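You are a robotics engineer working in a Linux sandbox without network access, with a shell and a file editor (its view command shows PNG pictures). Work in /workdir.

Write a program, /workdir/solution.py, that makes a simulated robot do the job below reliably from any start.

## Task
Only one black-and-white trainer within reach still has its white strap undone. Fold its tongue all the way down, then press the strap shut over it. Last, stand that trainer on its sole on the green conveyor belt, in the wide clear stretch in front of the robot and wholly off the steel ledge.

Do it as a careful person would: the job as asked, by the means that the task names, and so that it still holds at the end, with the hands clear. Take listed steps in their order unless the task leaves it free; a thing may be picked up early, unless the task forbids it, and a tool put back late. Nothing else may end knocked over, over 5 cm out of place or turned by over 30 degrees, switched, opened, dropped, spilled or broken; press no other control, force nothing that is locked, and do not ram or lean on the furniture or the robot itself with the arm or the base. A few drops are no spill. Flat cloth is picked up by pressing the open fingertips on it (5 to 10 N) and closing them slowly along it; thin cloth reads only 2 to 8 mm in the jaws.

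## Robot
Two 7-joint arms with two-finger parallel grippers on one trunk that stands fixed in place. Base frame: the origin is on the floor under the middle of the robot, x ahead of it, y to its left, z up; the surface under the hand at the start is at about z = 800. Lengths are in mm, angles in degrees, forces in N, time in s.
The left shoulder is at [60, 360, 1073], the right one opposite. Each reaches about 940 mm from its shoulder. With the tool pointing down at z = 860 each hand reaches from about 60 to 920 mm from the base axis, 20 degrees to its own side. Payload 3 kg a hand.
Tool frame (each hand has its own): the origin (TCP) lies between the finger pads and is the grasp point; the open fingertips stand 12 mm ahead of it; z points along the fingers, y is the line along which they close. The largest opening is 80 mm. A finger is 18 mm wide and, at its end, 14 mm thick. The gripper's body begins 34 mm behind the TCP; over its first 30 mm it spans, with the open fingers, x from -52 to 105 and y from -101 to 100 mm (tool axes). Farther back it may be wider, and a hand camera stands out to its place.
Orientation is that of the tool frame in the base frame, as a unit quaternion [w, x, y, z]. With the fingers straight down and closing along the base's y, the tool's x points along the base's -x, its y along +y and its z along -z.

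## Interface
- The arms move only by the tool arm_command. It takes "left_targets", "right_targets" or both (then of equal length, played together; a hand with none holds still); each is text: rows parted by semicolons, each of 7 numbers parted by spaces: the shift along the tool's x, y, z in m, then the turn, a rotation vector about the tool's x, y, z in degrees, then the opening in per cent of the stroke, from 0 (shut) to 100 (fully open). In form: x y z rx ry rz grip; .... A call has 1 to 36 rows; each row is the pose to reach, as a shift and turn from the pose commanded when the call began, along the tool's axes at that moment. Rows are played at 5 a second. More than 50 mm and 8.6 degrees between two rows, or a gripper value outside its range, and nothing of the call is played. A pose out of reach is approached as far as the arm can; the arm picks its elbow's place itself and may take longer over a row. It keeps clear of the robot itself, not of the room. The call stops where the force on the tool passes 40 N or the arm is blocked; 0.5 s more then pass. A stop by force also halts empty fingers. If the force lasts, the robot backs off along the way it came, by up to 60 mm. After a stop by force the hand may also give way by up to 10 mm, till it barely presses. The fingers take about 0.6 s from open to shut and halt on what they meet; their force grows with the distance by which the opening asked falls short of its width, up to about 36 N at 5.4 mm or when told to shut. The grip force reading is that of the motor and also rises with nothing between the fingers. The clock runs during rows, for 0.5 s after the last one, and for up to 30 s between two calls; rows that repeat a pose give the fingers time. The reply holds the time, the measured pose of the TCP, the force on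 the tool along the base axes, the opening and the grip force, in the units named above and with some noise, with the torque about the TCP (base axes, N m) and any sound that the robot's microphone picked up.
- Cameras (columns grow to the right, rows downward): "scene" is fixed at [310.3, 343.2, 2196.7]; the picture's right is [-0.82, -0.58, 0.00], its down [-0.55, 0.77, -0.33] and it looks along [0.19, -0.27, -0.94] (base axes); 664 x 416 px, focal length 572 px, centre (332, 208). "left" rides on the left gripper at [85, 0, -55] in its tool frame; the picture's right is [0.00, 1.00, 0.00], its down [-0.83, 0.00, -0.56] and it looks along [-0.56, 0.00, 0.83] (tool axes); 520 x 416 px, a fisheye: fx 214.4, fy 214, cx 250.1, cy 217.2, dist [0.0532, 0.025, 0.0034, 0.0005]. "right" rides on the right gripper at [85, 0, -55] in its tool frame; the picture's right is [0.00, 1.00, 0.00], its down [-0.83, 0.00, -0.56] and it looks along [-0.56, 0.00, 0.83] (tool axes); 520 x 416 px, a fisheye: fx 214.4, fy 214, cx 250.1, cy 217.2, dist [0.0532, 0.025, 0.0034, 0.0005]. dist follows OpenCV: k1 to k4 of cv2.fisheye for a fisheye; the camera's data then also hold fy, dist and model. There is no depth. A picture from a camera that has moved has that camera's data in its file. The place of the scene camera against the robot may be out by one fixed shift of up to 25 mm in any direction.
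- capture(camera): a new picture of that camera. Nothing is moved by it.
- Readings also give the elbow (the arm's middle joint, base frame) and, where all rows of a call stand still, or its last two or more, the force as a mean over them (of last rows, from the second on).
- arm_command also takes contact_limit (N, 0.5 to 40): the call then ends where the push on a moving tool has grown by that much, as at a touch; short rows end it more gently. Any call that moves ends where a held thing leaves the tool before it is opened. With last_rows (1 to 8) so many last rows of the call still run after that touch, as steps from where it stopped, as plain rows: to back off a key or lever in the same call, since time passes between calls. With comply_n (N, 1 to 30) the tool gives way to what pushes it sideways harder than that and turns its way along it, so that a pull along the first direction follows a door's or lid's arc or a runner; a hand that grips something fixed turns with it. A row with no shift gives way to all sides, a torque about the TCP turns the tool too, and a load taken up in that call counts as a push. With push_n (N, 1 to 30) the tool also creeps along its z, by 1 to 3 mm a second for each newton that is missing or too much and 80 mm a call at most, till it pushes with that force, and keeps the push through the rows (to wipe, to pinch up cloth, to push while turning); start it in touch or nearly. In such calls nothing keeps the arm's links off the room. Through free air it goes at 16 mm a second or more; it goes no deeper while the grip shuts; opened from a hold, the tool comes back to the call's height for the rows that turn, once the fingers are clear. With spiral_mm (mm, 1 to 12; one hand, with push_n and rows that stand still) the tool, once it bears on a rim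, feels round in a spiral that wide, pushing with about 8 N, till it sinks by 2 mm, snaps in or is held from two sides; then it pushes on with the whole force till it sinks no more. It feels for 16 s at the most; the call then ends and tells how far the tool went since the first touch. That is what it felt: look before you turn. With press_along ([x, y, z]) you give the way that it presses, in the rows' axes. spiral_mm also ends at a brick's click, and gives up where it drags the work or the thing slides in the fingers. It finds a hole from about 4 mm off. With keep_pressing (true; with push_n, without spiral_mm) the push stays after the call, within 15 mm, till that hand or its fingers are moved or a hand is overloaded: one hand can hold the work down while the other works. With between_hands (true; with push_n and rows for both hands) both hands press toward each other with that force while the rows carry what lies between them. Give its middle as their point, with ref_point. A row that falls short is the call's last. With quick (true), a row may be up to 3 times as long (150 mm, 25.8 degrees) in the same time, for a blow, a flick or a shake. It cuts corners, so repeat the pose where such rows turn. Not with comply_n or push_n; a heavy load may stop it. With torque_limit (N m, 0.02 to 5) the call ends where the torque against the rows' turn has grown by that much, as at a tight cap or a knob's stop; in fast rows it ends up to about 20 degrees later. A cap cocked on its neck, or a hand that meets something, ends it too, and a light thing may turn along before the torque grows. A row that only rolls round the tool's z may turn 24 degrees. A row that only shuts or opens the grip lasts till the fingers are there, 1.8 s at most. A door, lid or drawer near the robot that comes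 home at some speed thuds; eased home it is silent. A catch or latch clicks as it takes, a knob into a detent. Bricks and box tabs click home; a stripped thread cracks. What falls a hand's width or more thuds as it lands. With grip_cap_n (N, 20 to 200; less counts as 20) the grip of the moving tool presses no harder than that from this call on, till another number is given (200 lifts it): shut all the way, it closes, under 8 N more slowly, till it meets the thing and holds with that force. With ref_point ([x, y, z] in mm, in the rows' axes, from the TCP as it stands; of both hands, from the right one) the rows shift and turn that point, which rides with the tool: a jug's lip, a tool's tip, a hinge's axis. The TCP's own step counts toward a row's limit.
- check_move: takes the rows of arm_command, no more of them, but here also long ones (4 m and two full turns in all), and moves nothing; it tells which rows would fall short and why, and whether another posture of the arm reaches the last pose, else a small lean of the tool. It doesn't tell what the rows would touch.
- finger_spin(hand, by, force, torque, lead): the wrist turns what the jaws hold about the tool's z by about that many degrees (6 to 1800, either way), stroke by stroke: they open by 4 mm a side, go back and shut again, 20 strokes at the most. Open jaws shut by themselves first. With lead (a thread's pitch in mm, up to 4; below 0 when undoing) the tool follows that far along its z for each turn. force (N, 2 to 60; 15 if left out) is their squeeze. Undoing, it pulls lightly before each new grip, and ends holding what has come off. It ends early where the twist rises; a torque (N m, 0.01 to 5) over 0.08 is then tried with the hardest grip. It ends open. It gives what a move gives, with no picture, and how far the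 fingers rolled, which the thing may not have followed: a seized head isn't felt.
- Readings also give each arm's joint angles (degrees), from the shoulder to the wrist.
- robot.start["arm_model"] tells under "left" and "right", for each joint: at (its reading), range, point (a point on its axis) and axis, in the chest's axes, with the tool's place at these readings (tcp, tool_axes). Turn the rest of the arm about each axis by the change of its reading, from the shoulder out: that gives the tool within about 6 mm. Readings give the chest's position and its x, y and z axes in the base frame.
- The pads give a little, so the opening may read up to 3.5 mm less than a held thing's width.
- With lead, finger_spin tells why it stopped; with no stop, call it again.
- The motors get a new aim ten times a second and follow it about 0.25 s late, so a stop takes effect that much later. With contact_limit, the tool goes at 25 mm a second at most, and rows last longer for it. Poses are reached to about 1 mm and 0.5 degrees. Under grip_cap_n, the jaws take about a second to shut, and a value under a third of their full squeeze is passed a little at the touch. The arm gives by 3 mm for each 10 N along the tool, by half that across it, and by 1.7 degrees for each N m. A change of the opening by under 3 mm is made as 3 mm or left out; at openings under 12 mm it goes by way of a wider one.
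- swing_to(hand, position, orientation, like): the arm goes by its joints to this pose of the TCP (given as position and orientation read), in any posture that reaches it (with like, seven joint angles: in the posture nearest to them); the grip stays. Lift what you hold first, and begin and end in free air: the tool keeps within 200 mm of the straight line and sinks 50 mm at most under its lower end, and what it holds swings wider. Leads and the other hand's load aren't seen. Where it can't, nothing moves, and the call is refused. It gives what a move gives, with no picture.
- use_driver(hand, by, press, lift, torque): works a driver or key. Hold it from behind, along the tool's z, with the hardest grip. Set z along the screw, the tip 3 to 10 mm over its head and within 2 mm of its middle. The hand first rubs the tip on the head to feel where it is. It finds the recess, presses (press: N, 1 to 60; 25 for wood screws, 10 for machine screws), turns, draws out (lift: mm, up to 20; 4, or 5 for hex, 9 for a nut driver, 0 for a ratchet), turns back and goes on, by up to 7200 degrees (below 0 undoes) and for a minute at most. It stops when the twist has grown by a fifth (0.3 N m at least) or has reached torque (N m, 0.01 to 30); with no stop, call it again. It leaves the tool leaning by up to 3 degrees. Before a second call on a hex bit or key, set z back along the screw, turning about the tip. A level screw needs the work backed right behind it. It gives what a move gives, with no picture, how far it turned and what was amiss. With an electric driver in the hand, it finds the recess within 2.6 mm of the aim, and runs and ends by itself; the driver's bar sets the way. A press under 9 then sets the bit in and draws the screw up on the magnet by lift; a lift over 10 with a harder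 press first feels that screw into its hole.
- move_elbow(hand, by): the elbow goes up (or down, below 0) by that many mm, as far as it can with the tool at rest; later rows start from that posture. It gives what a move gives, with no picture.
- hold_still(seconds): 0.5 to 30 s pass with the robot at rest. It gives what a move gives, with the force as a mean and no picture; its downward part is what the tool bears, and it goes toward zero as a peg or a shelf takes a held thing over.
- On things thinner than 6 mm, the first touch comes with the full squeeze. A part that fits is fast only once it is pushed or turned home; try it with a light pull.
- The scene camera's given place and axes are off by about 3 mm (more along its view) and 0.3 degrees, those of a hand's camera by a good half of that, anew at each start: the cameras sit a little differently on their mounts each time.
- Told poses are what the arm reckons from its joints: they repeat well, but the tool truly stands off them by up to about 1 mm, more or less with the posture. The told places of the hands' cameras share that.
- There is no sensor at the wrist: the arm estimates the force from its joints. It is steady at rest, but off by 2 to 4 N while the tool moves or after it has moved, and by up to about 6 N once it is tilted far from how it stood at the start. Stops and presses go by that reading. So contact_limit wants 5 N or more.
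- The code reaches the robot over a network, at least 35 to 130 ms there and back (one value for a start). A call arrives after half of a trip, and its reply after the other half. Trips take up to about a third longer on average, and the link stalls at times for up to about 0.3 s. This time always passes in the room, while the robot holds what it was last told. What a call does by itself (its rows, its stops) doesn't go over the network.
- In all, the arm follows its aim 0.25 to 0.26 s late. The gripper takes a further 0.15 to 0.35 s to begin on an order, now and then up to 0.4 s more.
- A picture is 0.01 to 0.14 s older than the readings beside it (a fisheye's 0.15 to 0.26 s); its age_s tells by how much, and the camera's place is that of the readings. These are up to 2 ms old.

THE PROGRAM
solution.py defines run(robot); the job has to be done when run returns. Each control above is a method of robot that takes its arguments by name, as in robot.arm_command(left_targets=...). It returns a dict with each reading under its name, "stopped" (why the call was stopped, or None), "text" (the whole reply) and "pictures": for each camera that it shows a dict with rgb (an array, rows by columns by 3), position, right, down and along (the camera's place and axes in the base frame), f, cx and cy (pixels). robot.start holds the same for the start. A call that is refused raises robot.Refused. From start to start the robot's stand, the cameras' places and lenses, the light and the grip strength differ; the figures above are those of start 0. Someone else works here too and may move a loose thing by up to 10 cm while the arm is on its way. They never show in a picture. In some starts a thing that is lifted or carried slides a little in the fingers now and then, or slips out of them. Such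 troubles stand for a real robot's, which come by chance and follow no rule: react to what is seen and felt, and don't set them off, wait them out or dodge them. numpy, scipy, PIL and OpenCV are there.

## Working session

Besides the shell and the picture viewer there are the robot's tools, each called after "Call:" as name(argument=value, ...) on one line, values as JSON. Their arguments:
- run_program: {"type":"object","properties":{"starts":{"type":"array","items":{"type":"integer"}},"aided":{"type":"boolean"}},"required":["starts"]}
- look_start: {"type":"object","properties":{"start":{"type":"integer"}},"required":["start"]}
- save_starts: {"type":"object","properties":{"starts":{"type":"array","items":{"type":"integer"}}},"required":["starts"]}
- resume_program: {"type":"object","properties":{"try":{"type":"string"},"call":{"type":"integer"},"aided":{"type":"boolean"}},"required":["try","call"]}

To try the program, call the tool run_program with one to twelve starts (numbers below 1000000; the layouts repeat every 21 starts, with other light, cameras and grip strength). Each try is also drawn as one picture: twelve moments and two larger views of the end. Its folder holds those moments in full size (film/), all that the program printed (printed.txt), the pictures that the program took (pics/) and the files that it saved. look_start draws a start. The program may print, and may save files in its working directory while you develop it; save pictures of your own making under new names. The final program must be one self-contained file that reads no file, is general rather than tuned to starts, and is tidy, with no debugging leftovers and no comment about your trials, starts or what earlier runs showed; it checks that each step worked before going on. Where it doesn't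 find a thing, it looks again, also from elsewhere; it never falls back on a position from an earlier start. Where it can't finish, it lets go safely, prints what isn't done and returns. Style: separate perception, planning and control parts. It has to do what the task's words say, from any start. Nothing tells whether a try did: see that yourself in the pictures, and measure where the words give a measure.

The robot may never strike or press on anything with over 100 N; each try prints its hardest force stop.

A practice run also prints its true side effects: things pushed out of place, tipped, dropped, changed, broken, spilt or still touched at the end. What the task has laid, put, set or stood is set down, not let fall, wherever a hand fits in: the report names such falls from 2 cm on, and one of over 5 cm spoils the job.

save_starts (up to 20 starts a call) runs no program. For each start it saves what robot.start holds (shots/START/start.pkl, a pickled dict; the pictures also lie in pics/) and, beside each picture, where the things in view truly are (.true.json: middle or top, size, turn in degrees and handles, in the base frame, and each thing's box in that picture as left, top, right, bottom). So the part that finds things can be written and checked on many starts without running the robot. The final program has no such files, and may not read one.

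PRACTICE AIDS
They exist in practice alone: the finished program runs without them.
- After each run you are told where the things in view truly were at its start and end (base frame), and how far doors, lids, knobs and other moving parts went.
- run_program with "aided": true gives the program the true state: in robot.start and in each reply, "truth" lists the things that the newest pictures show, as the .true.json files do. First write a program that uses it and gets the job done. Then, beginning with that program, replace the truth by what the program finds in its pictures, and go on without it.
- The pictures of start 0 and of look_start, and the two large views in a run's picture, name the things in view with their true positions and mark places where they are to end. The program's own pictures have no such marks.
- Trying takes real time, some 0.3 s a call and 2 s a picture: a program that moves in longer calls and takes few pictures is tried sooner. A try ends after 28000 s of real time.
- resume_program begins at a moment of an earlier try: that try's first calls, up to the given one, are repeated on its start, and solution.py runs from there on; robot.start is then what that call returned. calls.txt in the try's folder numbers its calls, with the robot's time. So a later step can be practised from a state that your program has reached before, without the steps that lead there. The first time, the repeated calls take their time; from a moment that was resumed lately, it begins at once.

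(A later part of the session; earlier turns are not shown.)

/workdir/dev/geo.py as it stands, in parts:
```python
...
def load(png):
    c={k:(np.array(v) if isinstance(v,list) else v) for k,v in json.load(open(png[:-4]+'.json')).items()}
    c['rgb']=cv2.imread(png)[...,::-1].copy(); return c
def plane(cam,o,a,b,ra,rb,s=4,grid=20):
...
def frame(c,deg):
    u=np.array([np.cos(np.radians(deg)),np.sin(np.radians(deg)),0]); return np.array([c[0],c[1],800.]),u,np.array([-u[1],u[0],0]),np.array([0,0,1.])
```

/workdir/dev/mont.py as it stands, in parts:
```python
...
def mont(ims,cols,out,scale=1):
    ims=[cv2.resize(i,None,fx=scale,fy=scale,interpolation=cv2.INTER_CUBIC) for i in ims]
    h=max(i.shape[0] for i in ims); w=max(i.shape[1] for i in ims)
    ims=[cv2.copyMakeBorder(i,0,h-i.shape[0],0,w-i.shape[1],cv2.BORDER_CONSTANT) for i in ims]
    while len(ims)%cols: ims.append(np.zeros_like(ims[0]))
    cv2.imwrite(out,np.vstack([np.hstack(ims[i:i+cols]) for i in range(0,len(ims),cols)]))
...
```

View /workdir/tmp/scenes.png

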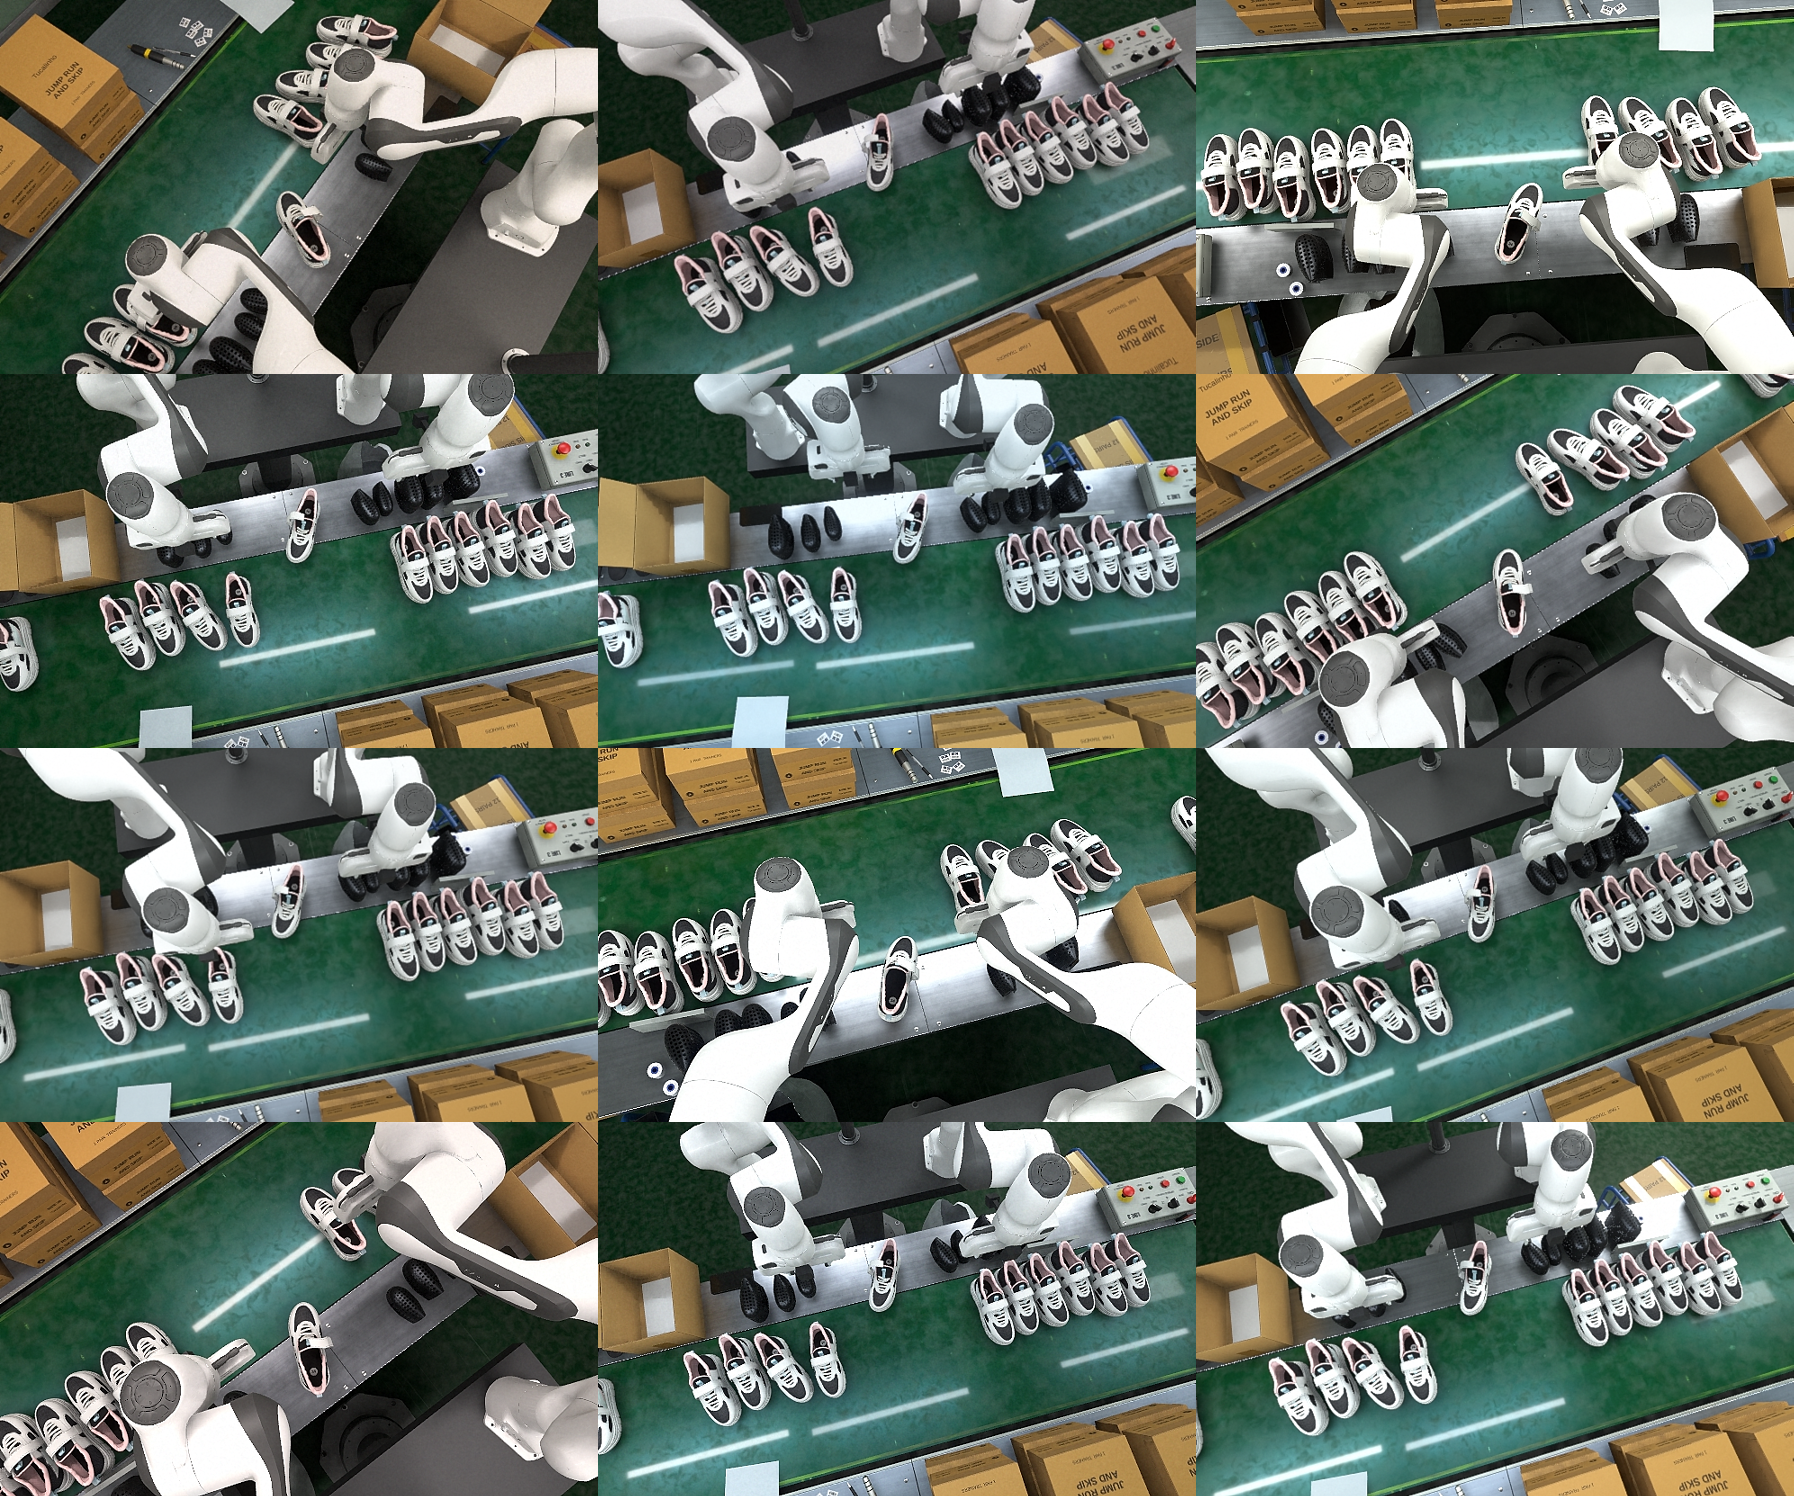

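View /workdir/tmp/rec2.png

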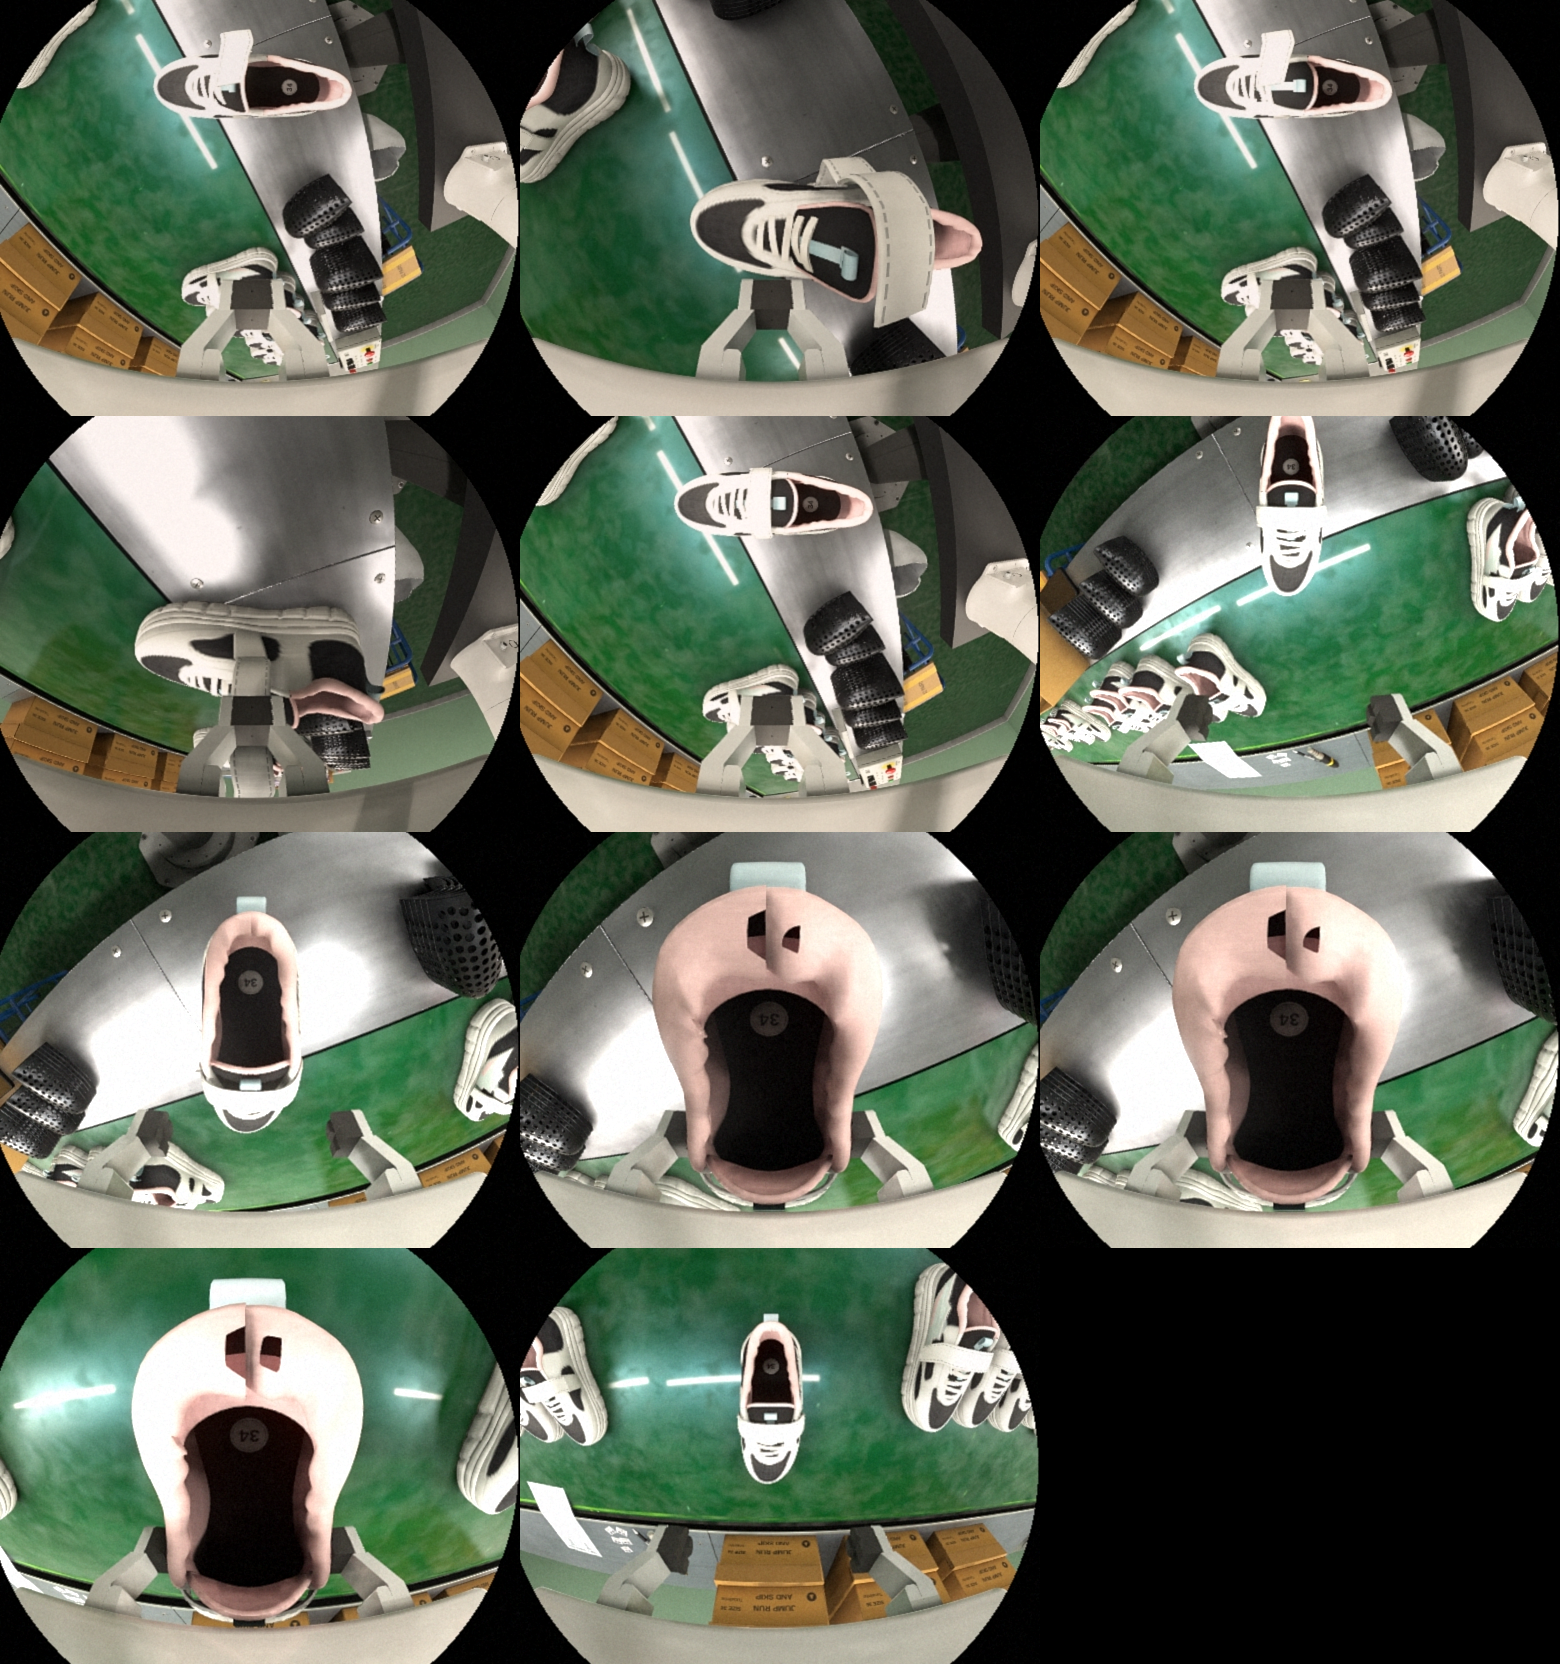

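```bash
cd /workdir; cat > dev/data.py <<'E'
import pickle,numpy as np,glob,sys
sys.path.insert(0,'/workdir/dev')
def survey():
    return pickle.load(open('/workdir/runs/012_start0/rec.pkl','rb'))
def runs():
    out=[]
    for d in sorted(glob.glob('/workdir/runs/011_start*'))+['/workdir/runs/009_start1']:
        for r in pickle.load(open(d+'/rec.pkl','rb')):
            r['run']=d.split('_')[-1]; out.append(r)
    return out
E
python -c "
import sys; sys.path.insert(0,'dev')
from data import *; from geo import *
S=survey()
for i,r in enumerate(S):
    o,u,v,z=frame(r['shoe']['centre'],r['shoe']['yaw']+90); d=r['pic']['position']-o
    print(i,r['tag'],np.round([d@u,d@v,d@z]),r['shoe']['centre'],r['shoe']['yaw'],r['ang'])
print(r['pic'].keys())
s=pickle.load(open('runs/003_start0/shots.pkl','rb')); print(type(s),type(s[0]), s[0].keys() if hasattr(s[0],'keys') else len(s[0]))
"
```

```text
0 open [ -0.  -0. 316.] [502.0, 42.0, 853.0] -115.0 {'ongue': 35.0, 'strap': 60.0, 'p end': 48.0}
1 open [-60.   0. 296.] [502.0, 42.0, 853.0] -115.0 {'ongue': 35.0, 'strap': 60.0, 'p end': 48.0}
2 open [-130.    0.  266.] [502.0, 42.0, 853.0] -115.0 {'ongue': 35.0, 'strap': 60.0, 'p end': 48.0}
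3 open [-70.  55. 295.] [502.0, 42.0, 853.0] -115.0 {'ongue': 35.0, 'strap': 60.0, 'p end': 48.0}
4 open [ 51.  50. 306.] [502.0, 42.0, 853.0] -115.0 {'ongue': 35.0, 'strap': 60.0, 'p end': 48.0}
5 open [ 90.  -0. 306.] [502.0, 42.0, 853.0] -115.0 {'ongue': 35.0, 'strap': 60.0, 'p end': 48.0}
6 open [ 50. -51. 306.] [502.0, 42.0, 853.0] -115.0 {'ongue': 35.0, 'strap': 60.0, 'p end': 48.0}
7 open [-59. -60. 296.] [502.0, 42.0, 853.0] -115.0 {'ongue': 35.0, 'strap': 60.0, 'p end': 48.0}
8 open [   1. -131.  266.] [502.0, 42.0, 853.0] -115.0 {'ongue': 35.0, 'strap': 60.0, 'p end': 48.0}
9 open [  0. -60. 296.] [502.0, 42.0, 853.0] -115.0 {'ongue': 35.0, 'strap': 60.0, 'p end': 48.0}
10 open [ 70.  -0. 306.] [502.0, 42.0, 853.0] -115.0 {'ongue': 35.0, 'strap': 60.0, 'p end': 48.0}
11 open [-70.  -0. 306.] [502.0, 42.0, 853.0] -115.0 {'ongue': 35.0, 'strap': 60.0, 'p end': 48.0}
12 open [-27.  43. 320.] [502.0, 42.0, 853.0] -115.0 {'ongue': 35.0, 'strap': 60.0, 'p end': 48.0}
13 tongue [-20. -12. 285.] [498.0, 47.0, 853.0] -116.0 {'ongue': -0.0, 'strap': 60.1, 'p end': 48.1}
14 tongue [-23. -26. 292.] [498.0, 47.0, 853.0] -116.0 {'ongue': -0.0, 'strap': 60.1, 'p end': 48.1}
15 tongue [-82. -25. 266.] [498.0, 47.0, 853.0] -116.0 {'ongue': -0.0, 'strap': 60.1, 'p end': 48.1}
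16 tongue [-147.  -22.  229.] [498.0, 47.0, 853.0] -116.0 {'ongue': -0.0, 'strap': 60.1, 'p end': 48.1}
17 tongue [-93.  29. 270.] [498.0, 47.0, 853.0] -116.0 {'ongue': -0.0, 'strap': 60.1, 'p end': 48.1}
18 tongue [ 26.  25. 293.] [498.0, 47.0, 853.0] -116.0 {'ongue': -0.0, 'strap': 60.1, 'p end': 48.1}
19 tongue [ 67. -25. 292.] [498.0, 47.0, 853.0] -116.0 {'ongue': -0.0, 'strap': 60.1, 'p end': 48.1}
20 tongue [ 29. -75. 282.] [498.0, 47.0, 853.0] -116.0 {'ongue': -0.0, 'strap': 60.1, 'p end': 48.1}
21 tongue [-80. -85. 260.] [498.0, 47.0, 853.0] -116.0 {'ongue': -0.0, 'strap': 60.1, 'p end': 48.1}
22 tongue [ -15. -150.  229.] [498.0, 47.0, 853.0] -116.0 {'ongue': -0.0, 'strap': 60.1, 'p end': 48.1}
23 tongue [-20. -84. 266.] [498.0, 47.0, 853.0] -116.0 {'ongue': -0.0, 'strap': 60.1, 'p end': 48.1}
24 tongue [ 47. -24. 289.] [498.0, 47.0, 853.0] -116.0 {'ongue': -0.0, 'strap': 60.1, 'p end': 48.1}
25 tongue [-91. -26. 275.] [498.0, 47.0, 853.0] -116.0 {'ongue': -0.0, 'strap': 60.1, 'p end': 48.1}
26 tongue [-25.  42. 309.] [498.0, 47.0, 853.0] -116.0 {'ongue': -0.0, 'strap': 60.1, 'p end': 48.1}
27 push [  -2. -139.  118.] [499.0, 48.0, 853.0] -116.0 {'ongue': -0.0, 'strap': -0.0, 'p end': -0.0}
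28 part [-32. -46. 274.] [499.0, 48.0, 853.0] -116.0 {'ongue': -0.0, 'strap': -0.0, 'p end': -0.0}
29 part [-34.  32. 293.] [499.0, 48.0, 853.0] -116.0 {'ongue': -0.0, 'strap': -0.0, 'p end': -0.0}
30 push [   3. -139.  117.] [505.0, 56.0, 853.0] -119.0 {'ongue': -0.0, 'strap': -0.0, 'p end': -0.0}
31 part [-31. -58. 274.] [505.0, 56.0, 853.0] -119.0 {'ongue': -0.0, 'strap': -0.0, 'p end': -0.0}
32 part [-37.  20. 292.] [505.0, 56.0, 853.0] -119.0 {'ongue': -0.0, 'strap': -0.0, 'p end': -0.0}
33 push [   4. -142.  114.] [509.0, 64.0, 853.0] -119.0 {'ongue': -0.0, 'strap': -0.0, 'p end': -0.0}
34 part [-30. -66. 274.] [509.0, 64.0, 853.0] -119.0 {'ongue': -0.0, 'strap': -0.0, 'p end': -0.0}
35 part [-37.  11. 293.] [509.0, 64.0, 853.0] -119.0 {'ongue': -0.0, 'strap': -0.0, 'p end': -0.0}
36 push [   7. -144.  110.] [513.0, 68.0, 853.0] -121.0 {'ongue': -0.0, 'strap': -0.0, 'p end': -0.0}
37 part [-28. -73. 274.] [513.0, 68.0, 853.0] -121.0 {'ongue': -0.0, 'strap': -0.0, 'p end': -0.0}
38 part [-39.   5. 292.] [513.0, 68.0, 853.0] -121.0 {'ongue': -0.0, 'strap': -0.0, 'p end': -0.0}
39 push [   8. -146.  106.] [516.0, 73.0, 853.0] -121.0 {'ongue': -0.0, 'strap': -0.0, 'p end': -0.0}
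40 part [-29. -79. 274.] [516.0, 73.0, 853.0] -121.0 {'ongue': -0.0, 'strap': -0.0, 'p end': -0.0}
41 part [-38.  -1. 292.] [516.0, 73.0, 853.0] -121.0 {'ongue': -0.0, 'strap': -0.0, 'p end': -0.0}
42 shut [-17. -24. 252.] [516.0, 73.0, 853.0] -121.0 {'ongue': -0.0, 'strap': -0.0, 'p end': -0.0}
43 shut [-75. -21. 227.] [516.0, 73.0, 853.0] -121.0 {'ongue': -0.0, 'strap': -0.0, 'p end': -0.0}
44 shut [-142.  -19.  189.] [516.0, 73.0, 853.0] -121.0 {'ongue': -0.0, 'strap': -0.0, 'p end': -0.0}
45 shut [-86.  33. 231.] [516.0, 73.0, 853.0] -121.0 {'ongue': -0.0, 'strap': -0.0, 'p end': -0.0}
46 shut [ 32.  28. 253.] [516.0, 73.0, 853.0] -121.0 {'ongue': -0.0, 'strap': -0.0, 'p end': -0.0}
47 shut [ 73. -21. 251.] [516.0, 73.0, 853.0] -121.0 {'ongue': -0.0, 'strap': -0.0, 'p end': -0.0}
48 shut [ 35. -71. 241.] [516.0, 73.0, 853.0] -121.0 {'ongue': -0.0, 'strap': -0.0, 'p end': -0.0}
49 shut [-74. -81. 219.] [516.0, 73.0, 853.0] -121.0 {'ongue': -0.0, 'strap': -0.0, 'p end': -0.0}
50 shut [  -9. -146.  187.] [516.0, 73.0, 853.0] -121.0 {'ongue': -0.0, 'strap': -0.0, 'p end': -0.0}
51 shut [-14. -80. 224.] [516.0, 73.0, 853.0] -121.0 {'ongue': -0.0, 'strap': -0.0, 'p end': -0.0}
52 shut [ 54. -22. 248.] [516.0, 73.0, 853.0] -121.0 {'ongue': -0.0, 'strap': -0.0, 'p end': -0.0}
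53 shut [-86. -22. 235.] [516.0, 73.0, 853.0] -121.0 {'ongue': -0.0, 'strap': -0.0, 'p end': -0.0}
54 shut [-39.  26. 261.] [516.0, 73.0, 853.0] -121.0 {'ongue': -0.0, 'strap': -0.0, 'p end': -0.0}
dict_keys(['position', 'right', 'down', 'along', 'f', 'cx', 'cy', 'fy', 'dist', 'model', 'age_s', 'rgb'])
<class 'list'> <class 'dict'> dict_keys(['position', 'right', 'down', 'along', 'f', 'cx', 'cy', 'fy', 'dist', 'model', 'age_s', 'rgb'])
```

```bash
cd /workdir; python -c "
import sys; sys.path.insert(0,'dev')
from data import *; from geo import *; from mont import mont
S=survey()
ims=[]
for i,h in [(5,52),(1,25),(1,80),(14,85)]:
    r=S[i]; o,u,v,z=frame(r['shoe']['centre'],r['shoe']['yaw']+90)
    ims.append(plane(r['pic'],o+z*h,u,v,(-135,135),(-60,60),s=5,grid=10))
mont(ims[:2],1,'tmp/a.png'); mont(ims[2:],1,'tmp/b.png')
"
```

```text
(no output)
```

View /workdir/tmp/a.png

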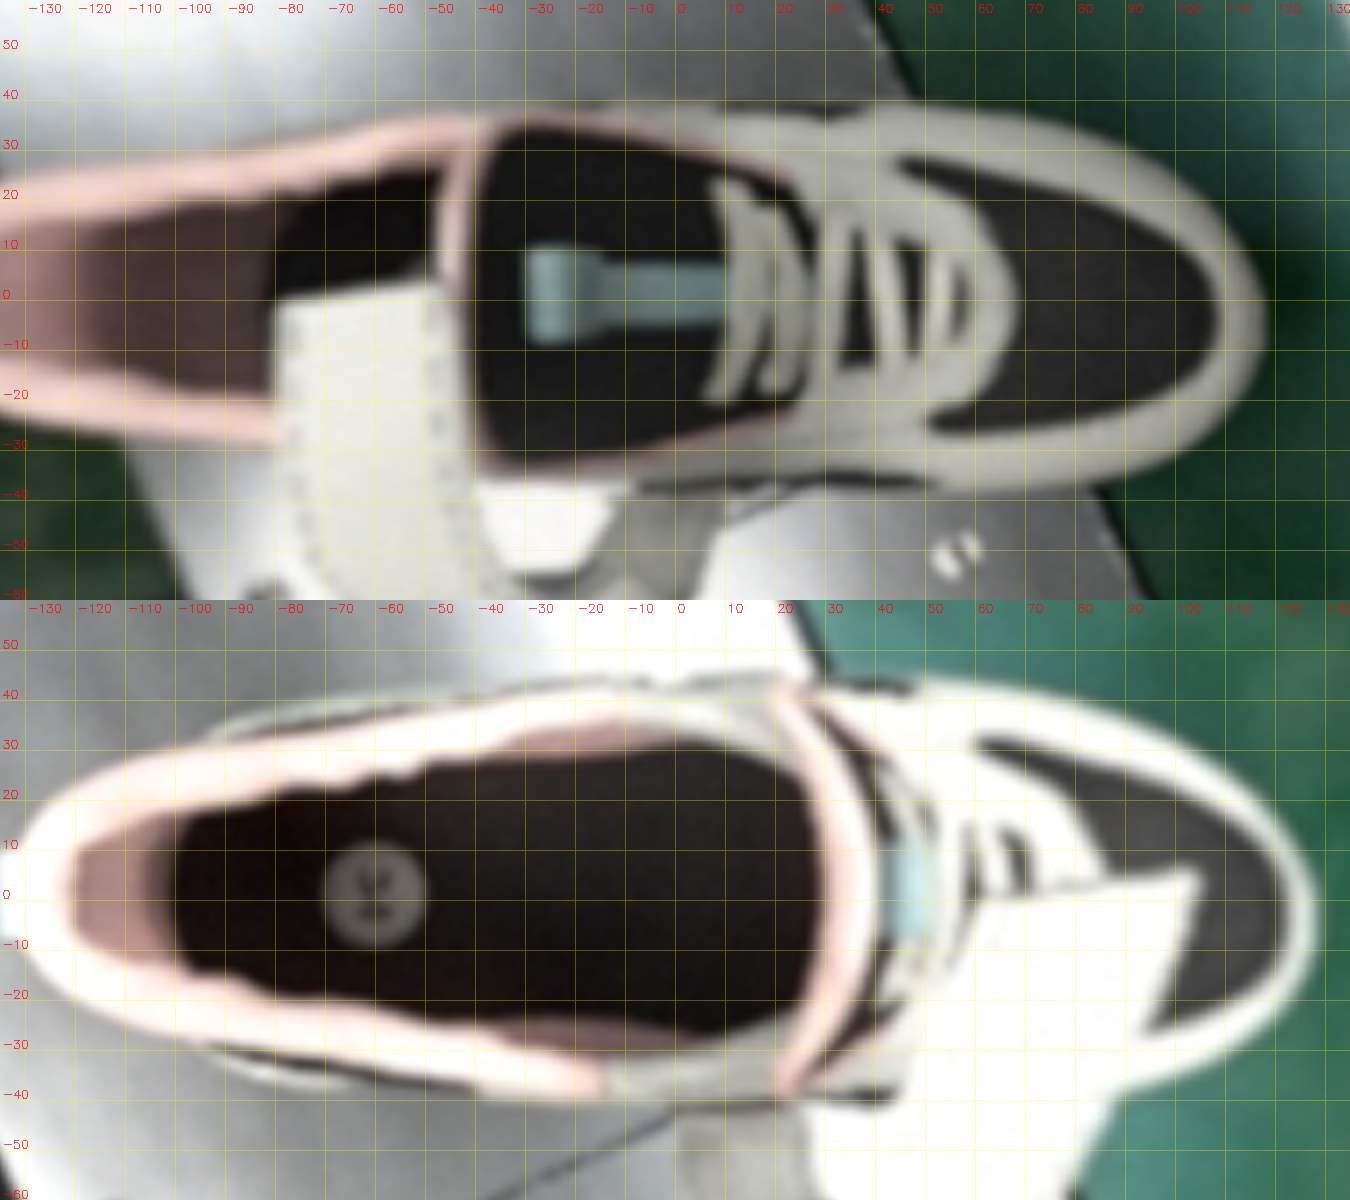

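View /workdir/tmp/b.png

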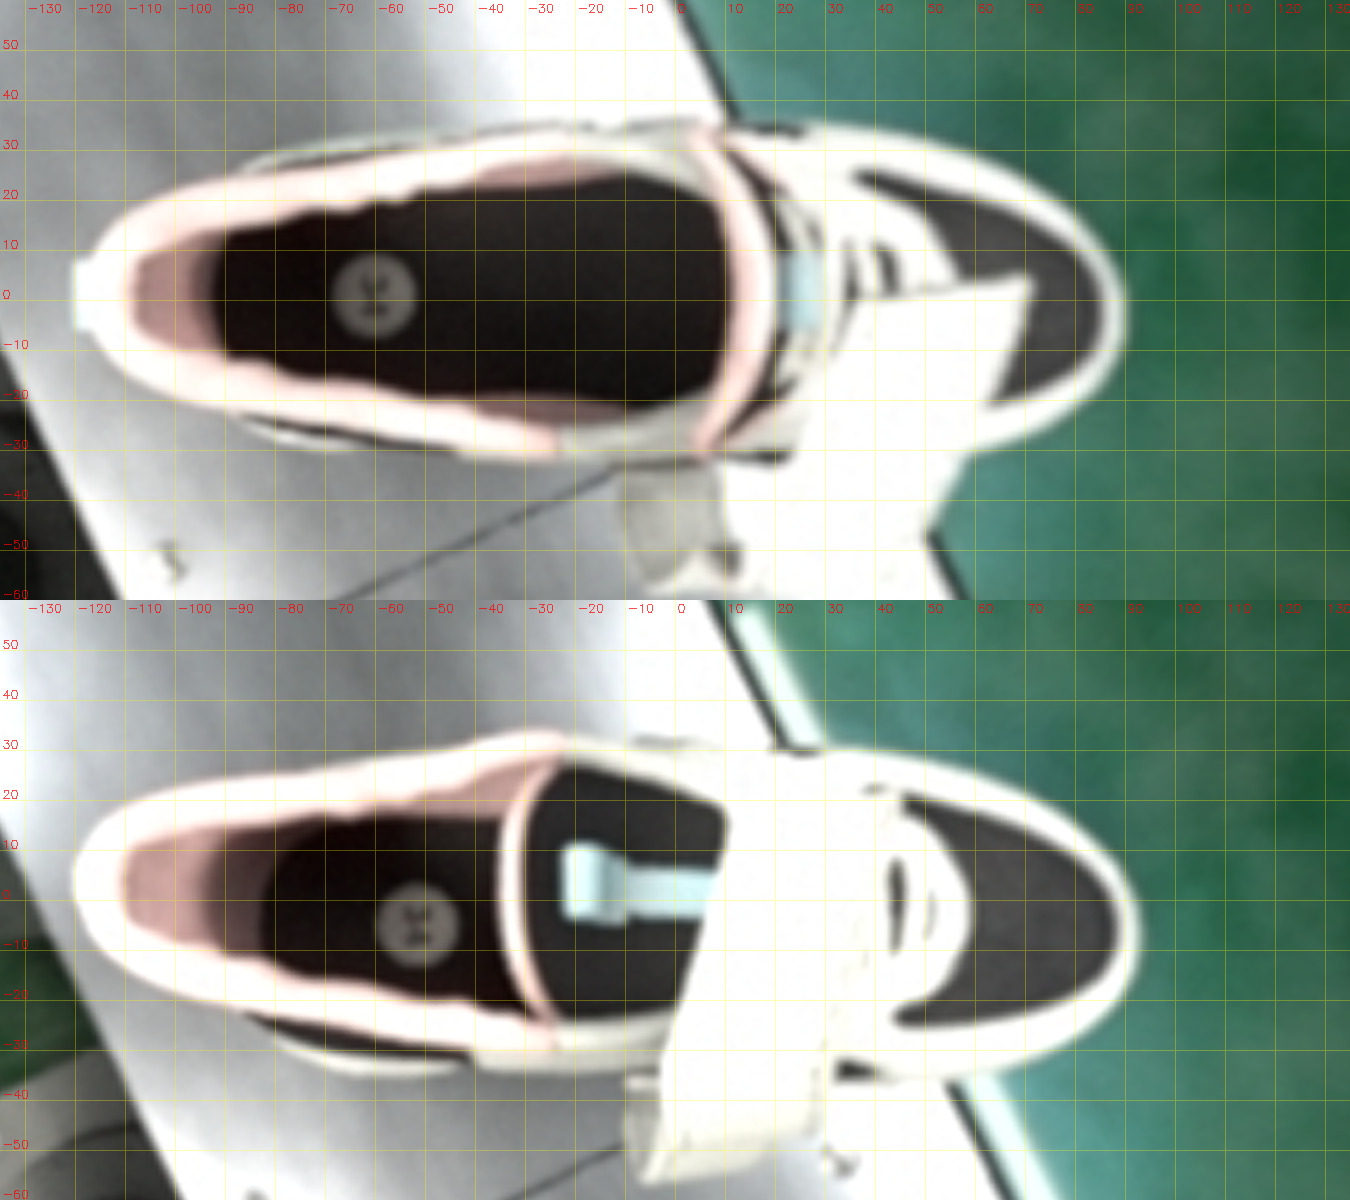

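```bash
cd /workdir; python -c "
import sys; sys.path.insert(0,'dev')
from data import *; from geo import *; from mont import mont
s=pickle.load(open('runs/003_start0/shots.pkl','rb'))
o,u,v,z=frame((502,42),-25)
for i,c in enumerate(s):
    d=c['position']-o; print(i,np.round([d@u,d@v,d@z]))
mont([c['rgb'][...,::-1].copy() for c in s],4,'tmp/a.png',0.9)
"
```

```text
0 [-60.  -0. 380.]
1 [-60.  -0. 312.]
2 [-150.    0.  292.]
3 [-220.   -1.  221.]
4 [-100. -100.  301.]
5 [   1. -120.  280.]
6 [   0. -190.  200.]
7 [ -9.   0. 332.]
8 [ 60.  -1. 321.]
9 [-99. 101. 300.]
10 [  1. 121. 280.]
11 [  0. 191. 220.]
12 [101. 122. 280.]
```

View /workdir/tmp/a.png

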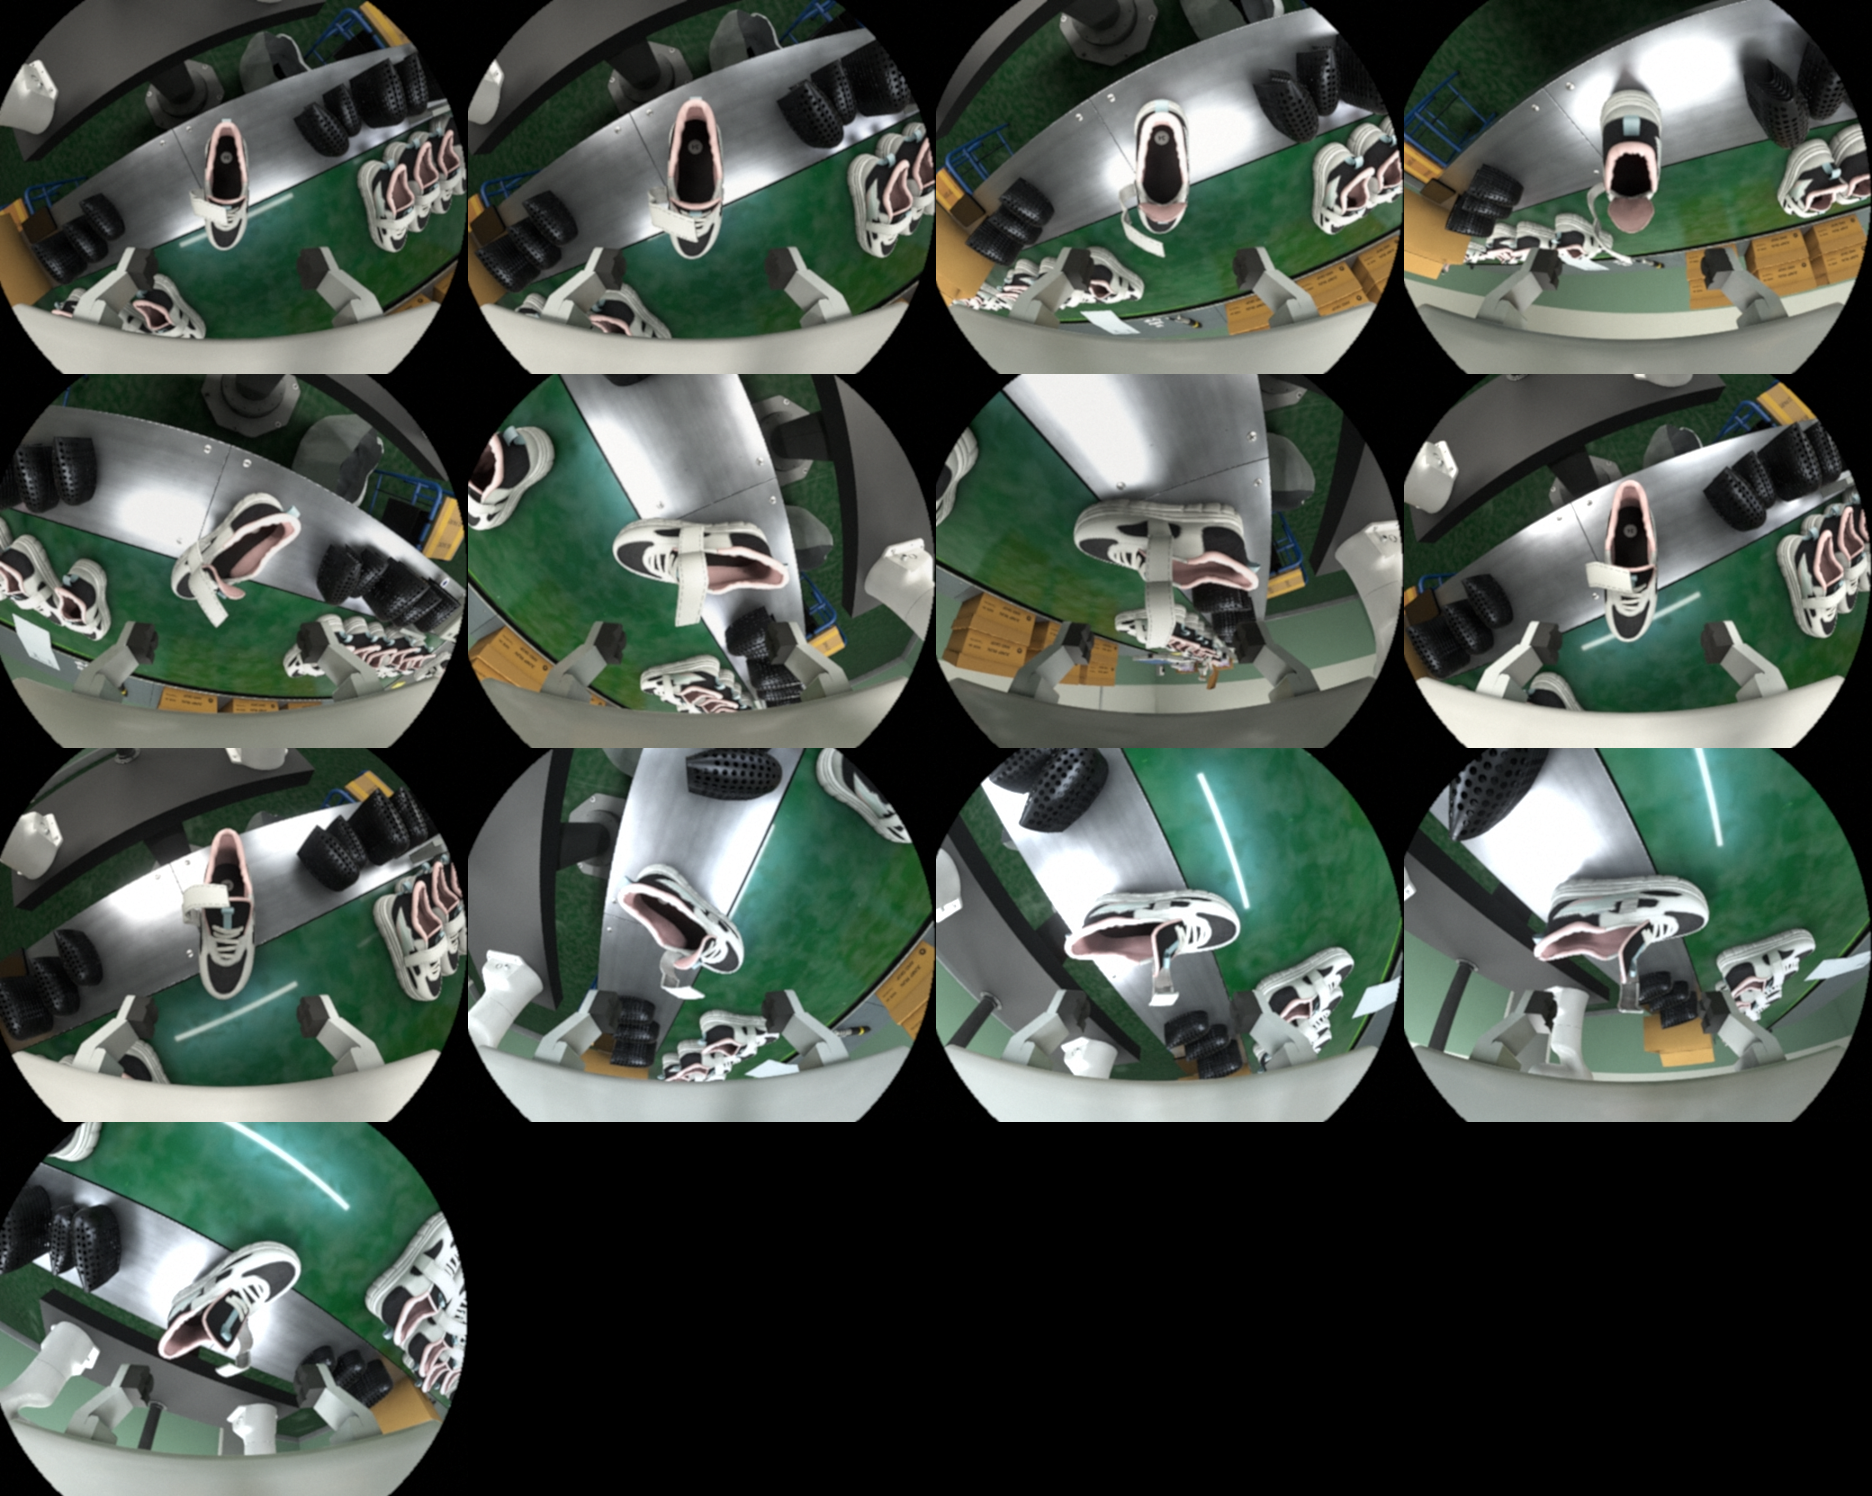

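```bash
cd /workdir; python -c "
import sys; sys.path.insert(0,'dev')
from data import *; from geo import *; from mont import mont
s=pickle.load(open('runs/003_start0/shots.pkl','rb'))
o,u,v,z=frame((502,42),-25)
R=runs()
r=[r for r in R if r['tag']=='pre_strap'][3]; o2,u2,v2,z2=frame(r['shoe']['centre'],r['shoe']['yaw']+90)
ims=[plane(s[6],o-v*35,u,z,(-135,135),(-10,120),s=4.5,grid=10),plane(s[11],o+v*35,u,z,(-135,135),(-10,120),s=4.5,grid=10),plane(r['pic'],o2-v2*35,u2,z,(-135,135),(-10,120),s=4.5,grid=10)]
mont(ims,1,'tmp/a.png')
"
```

```text
(no output)
```

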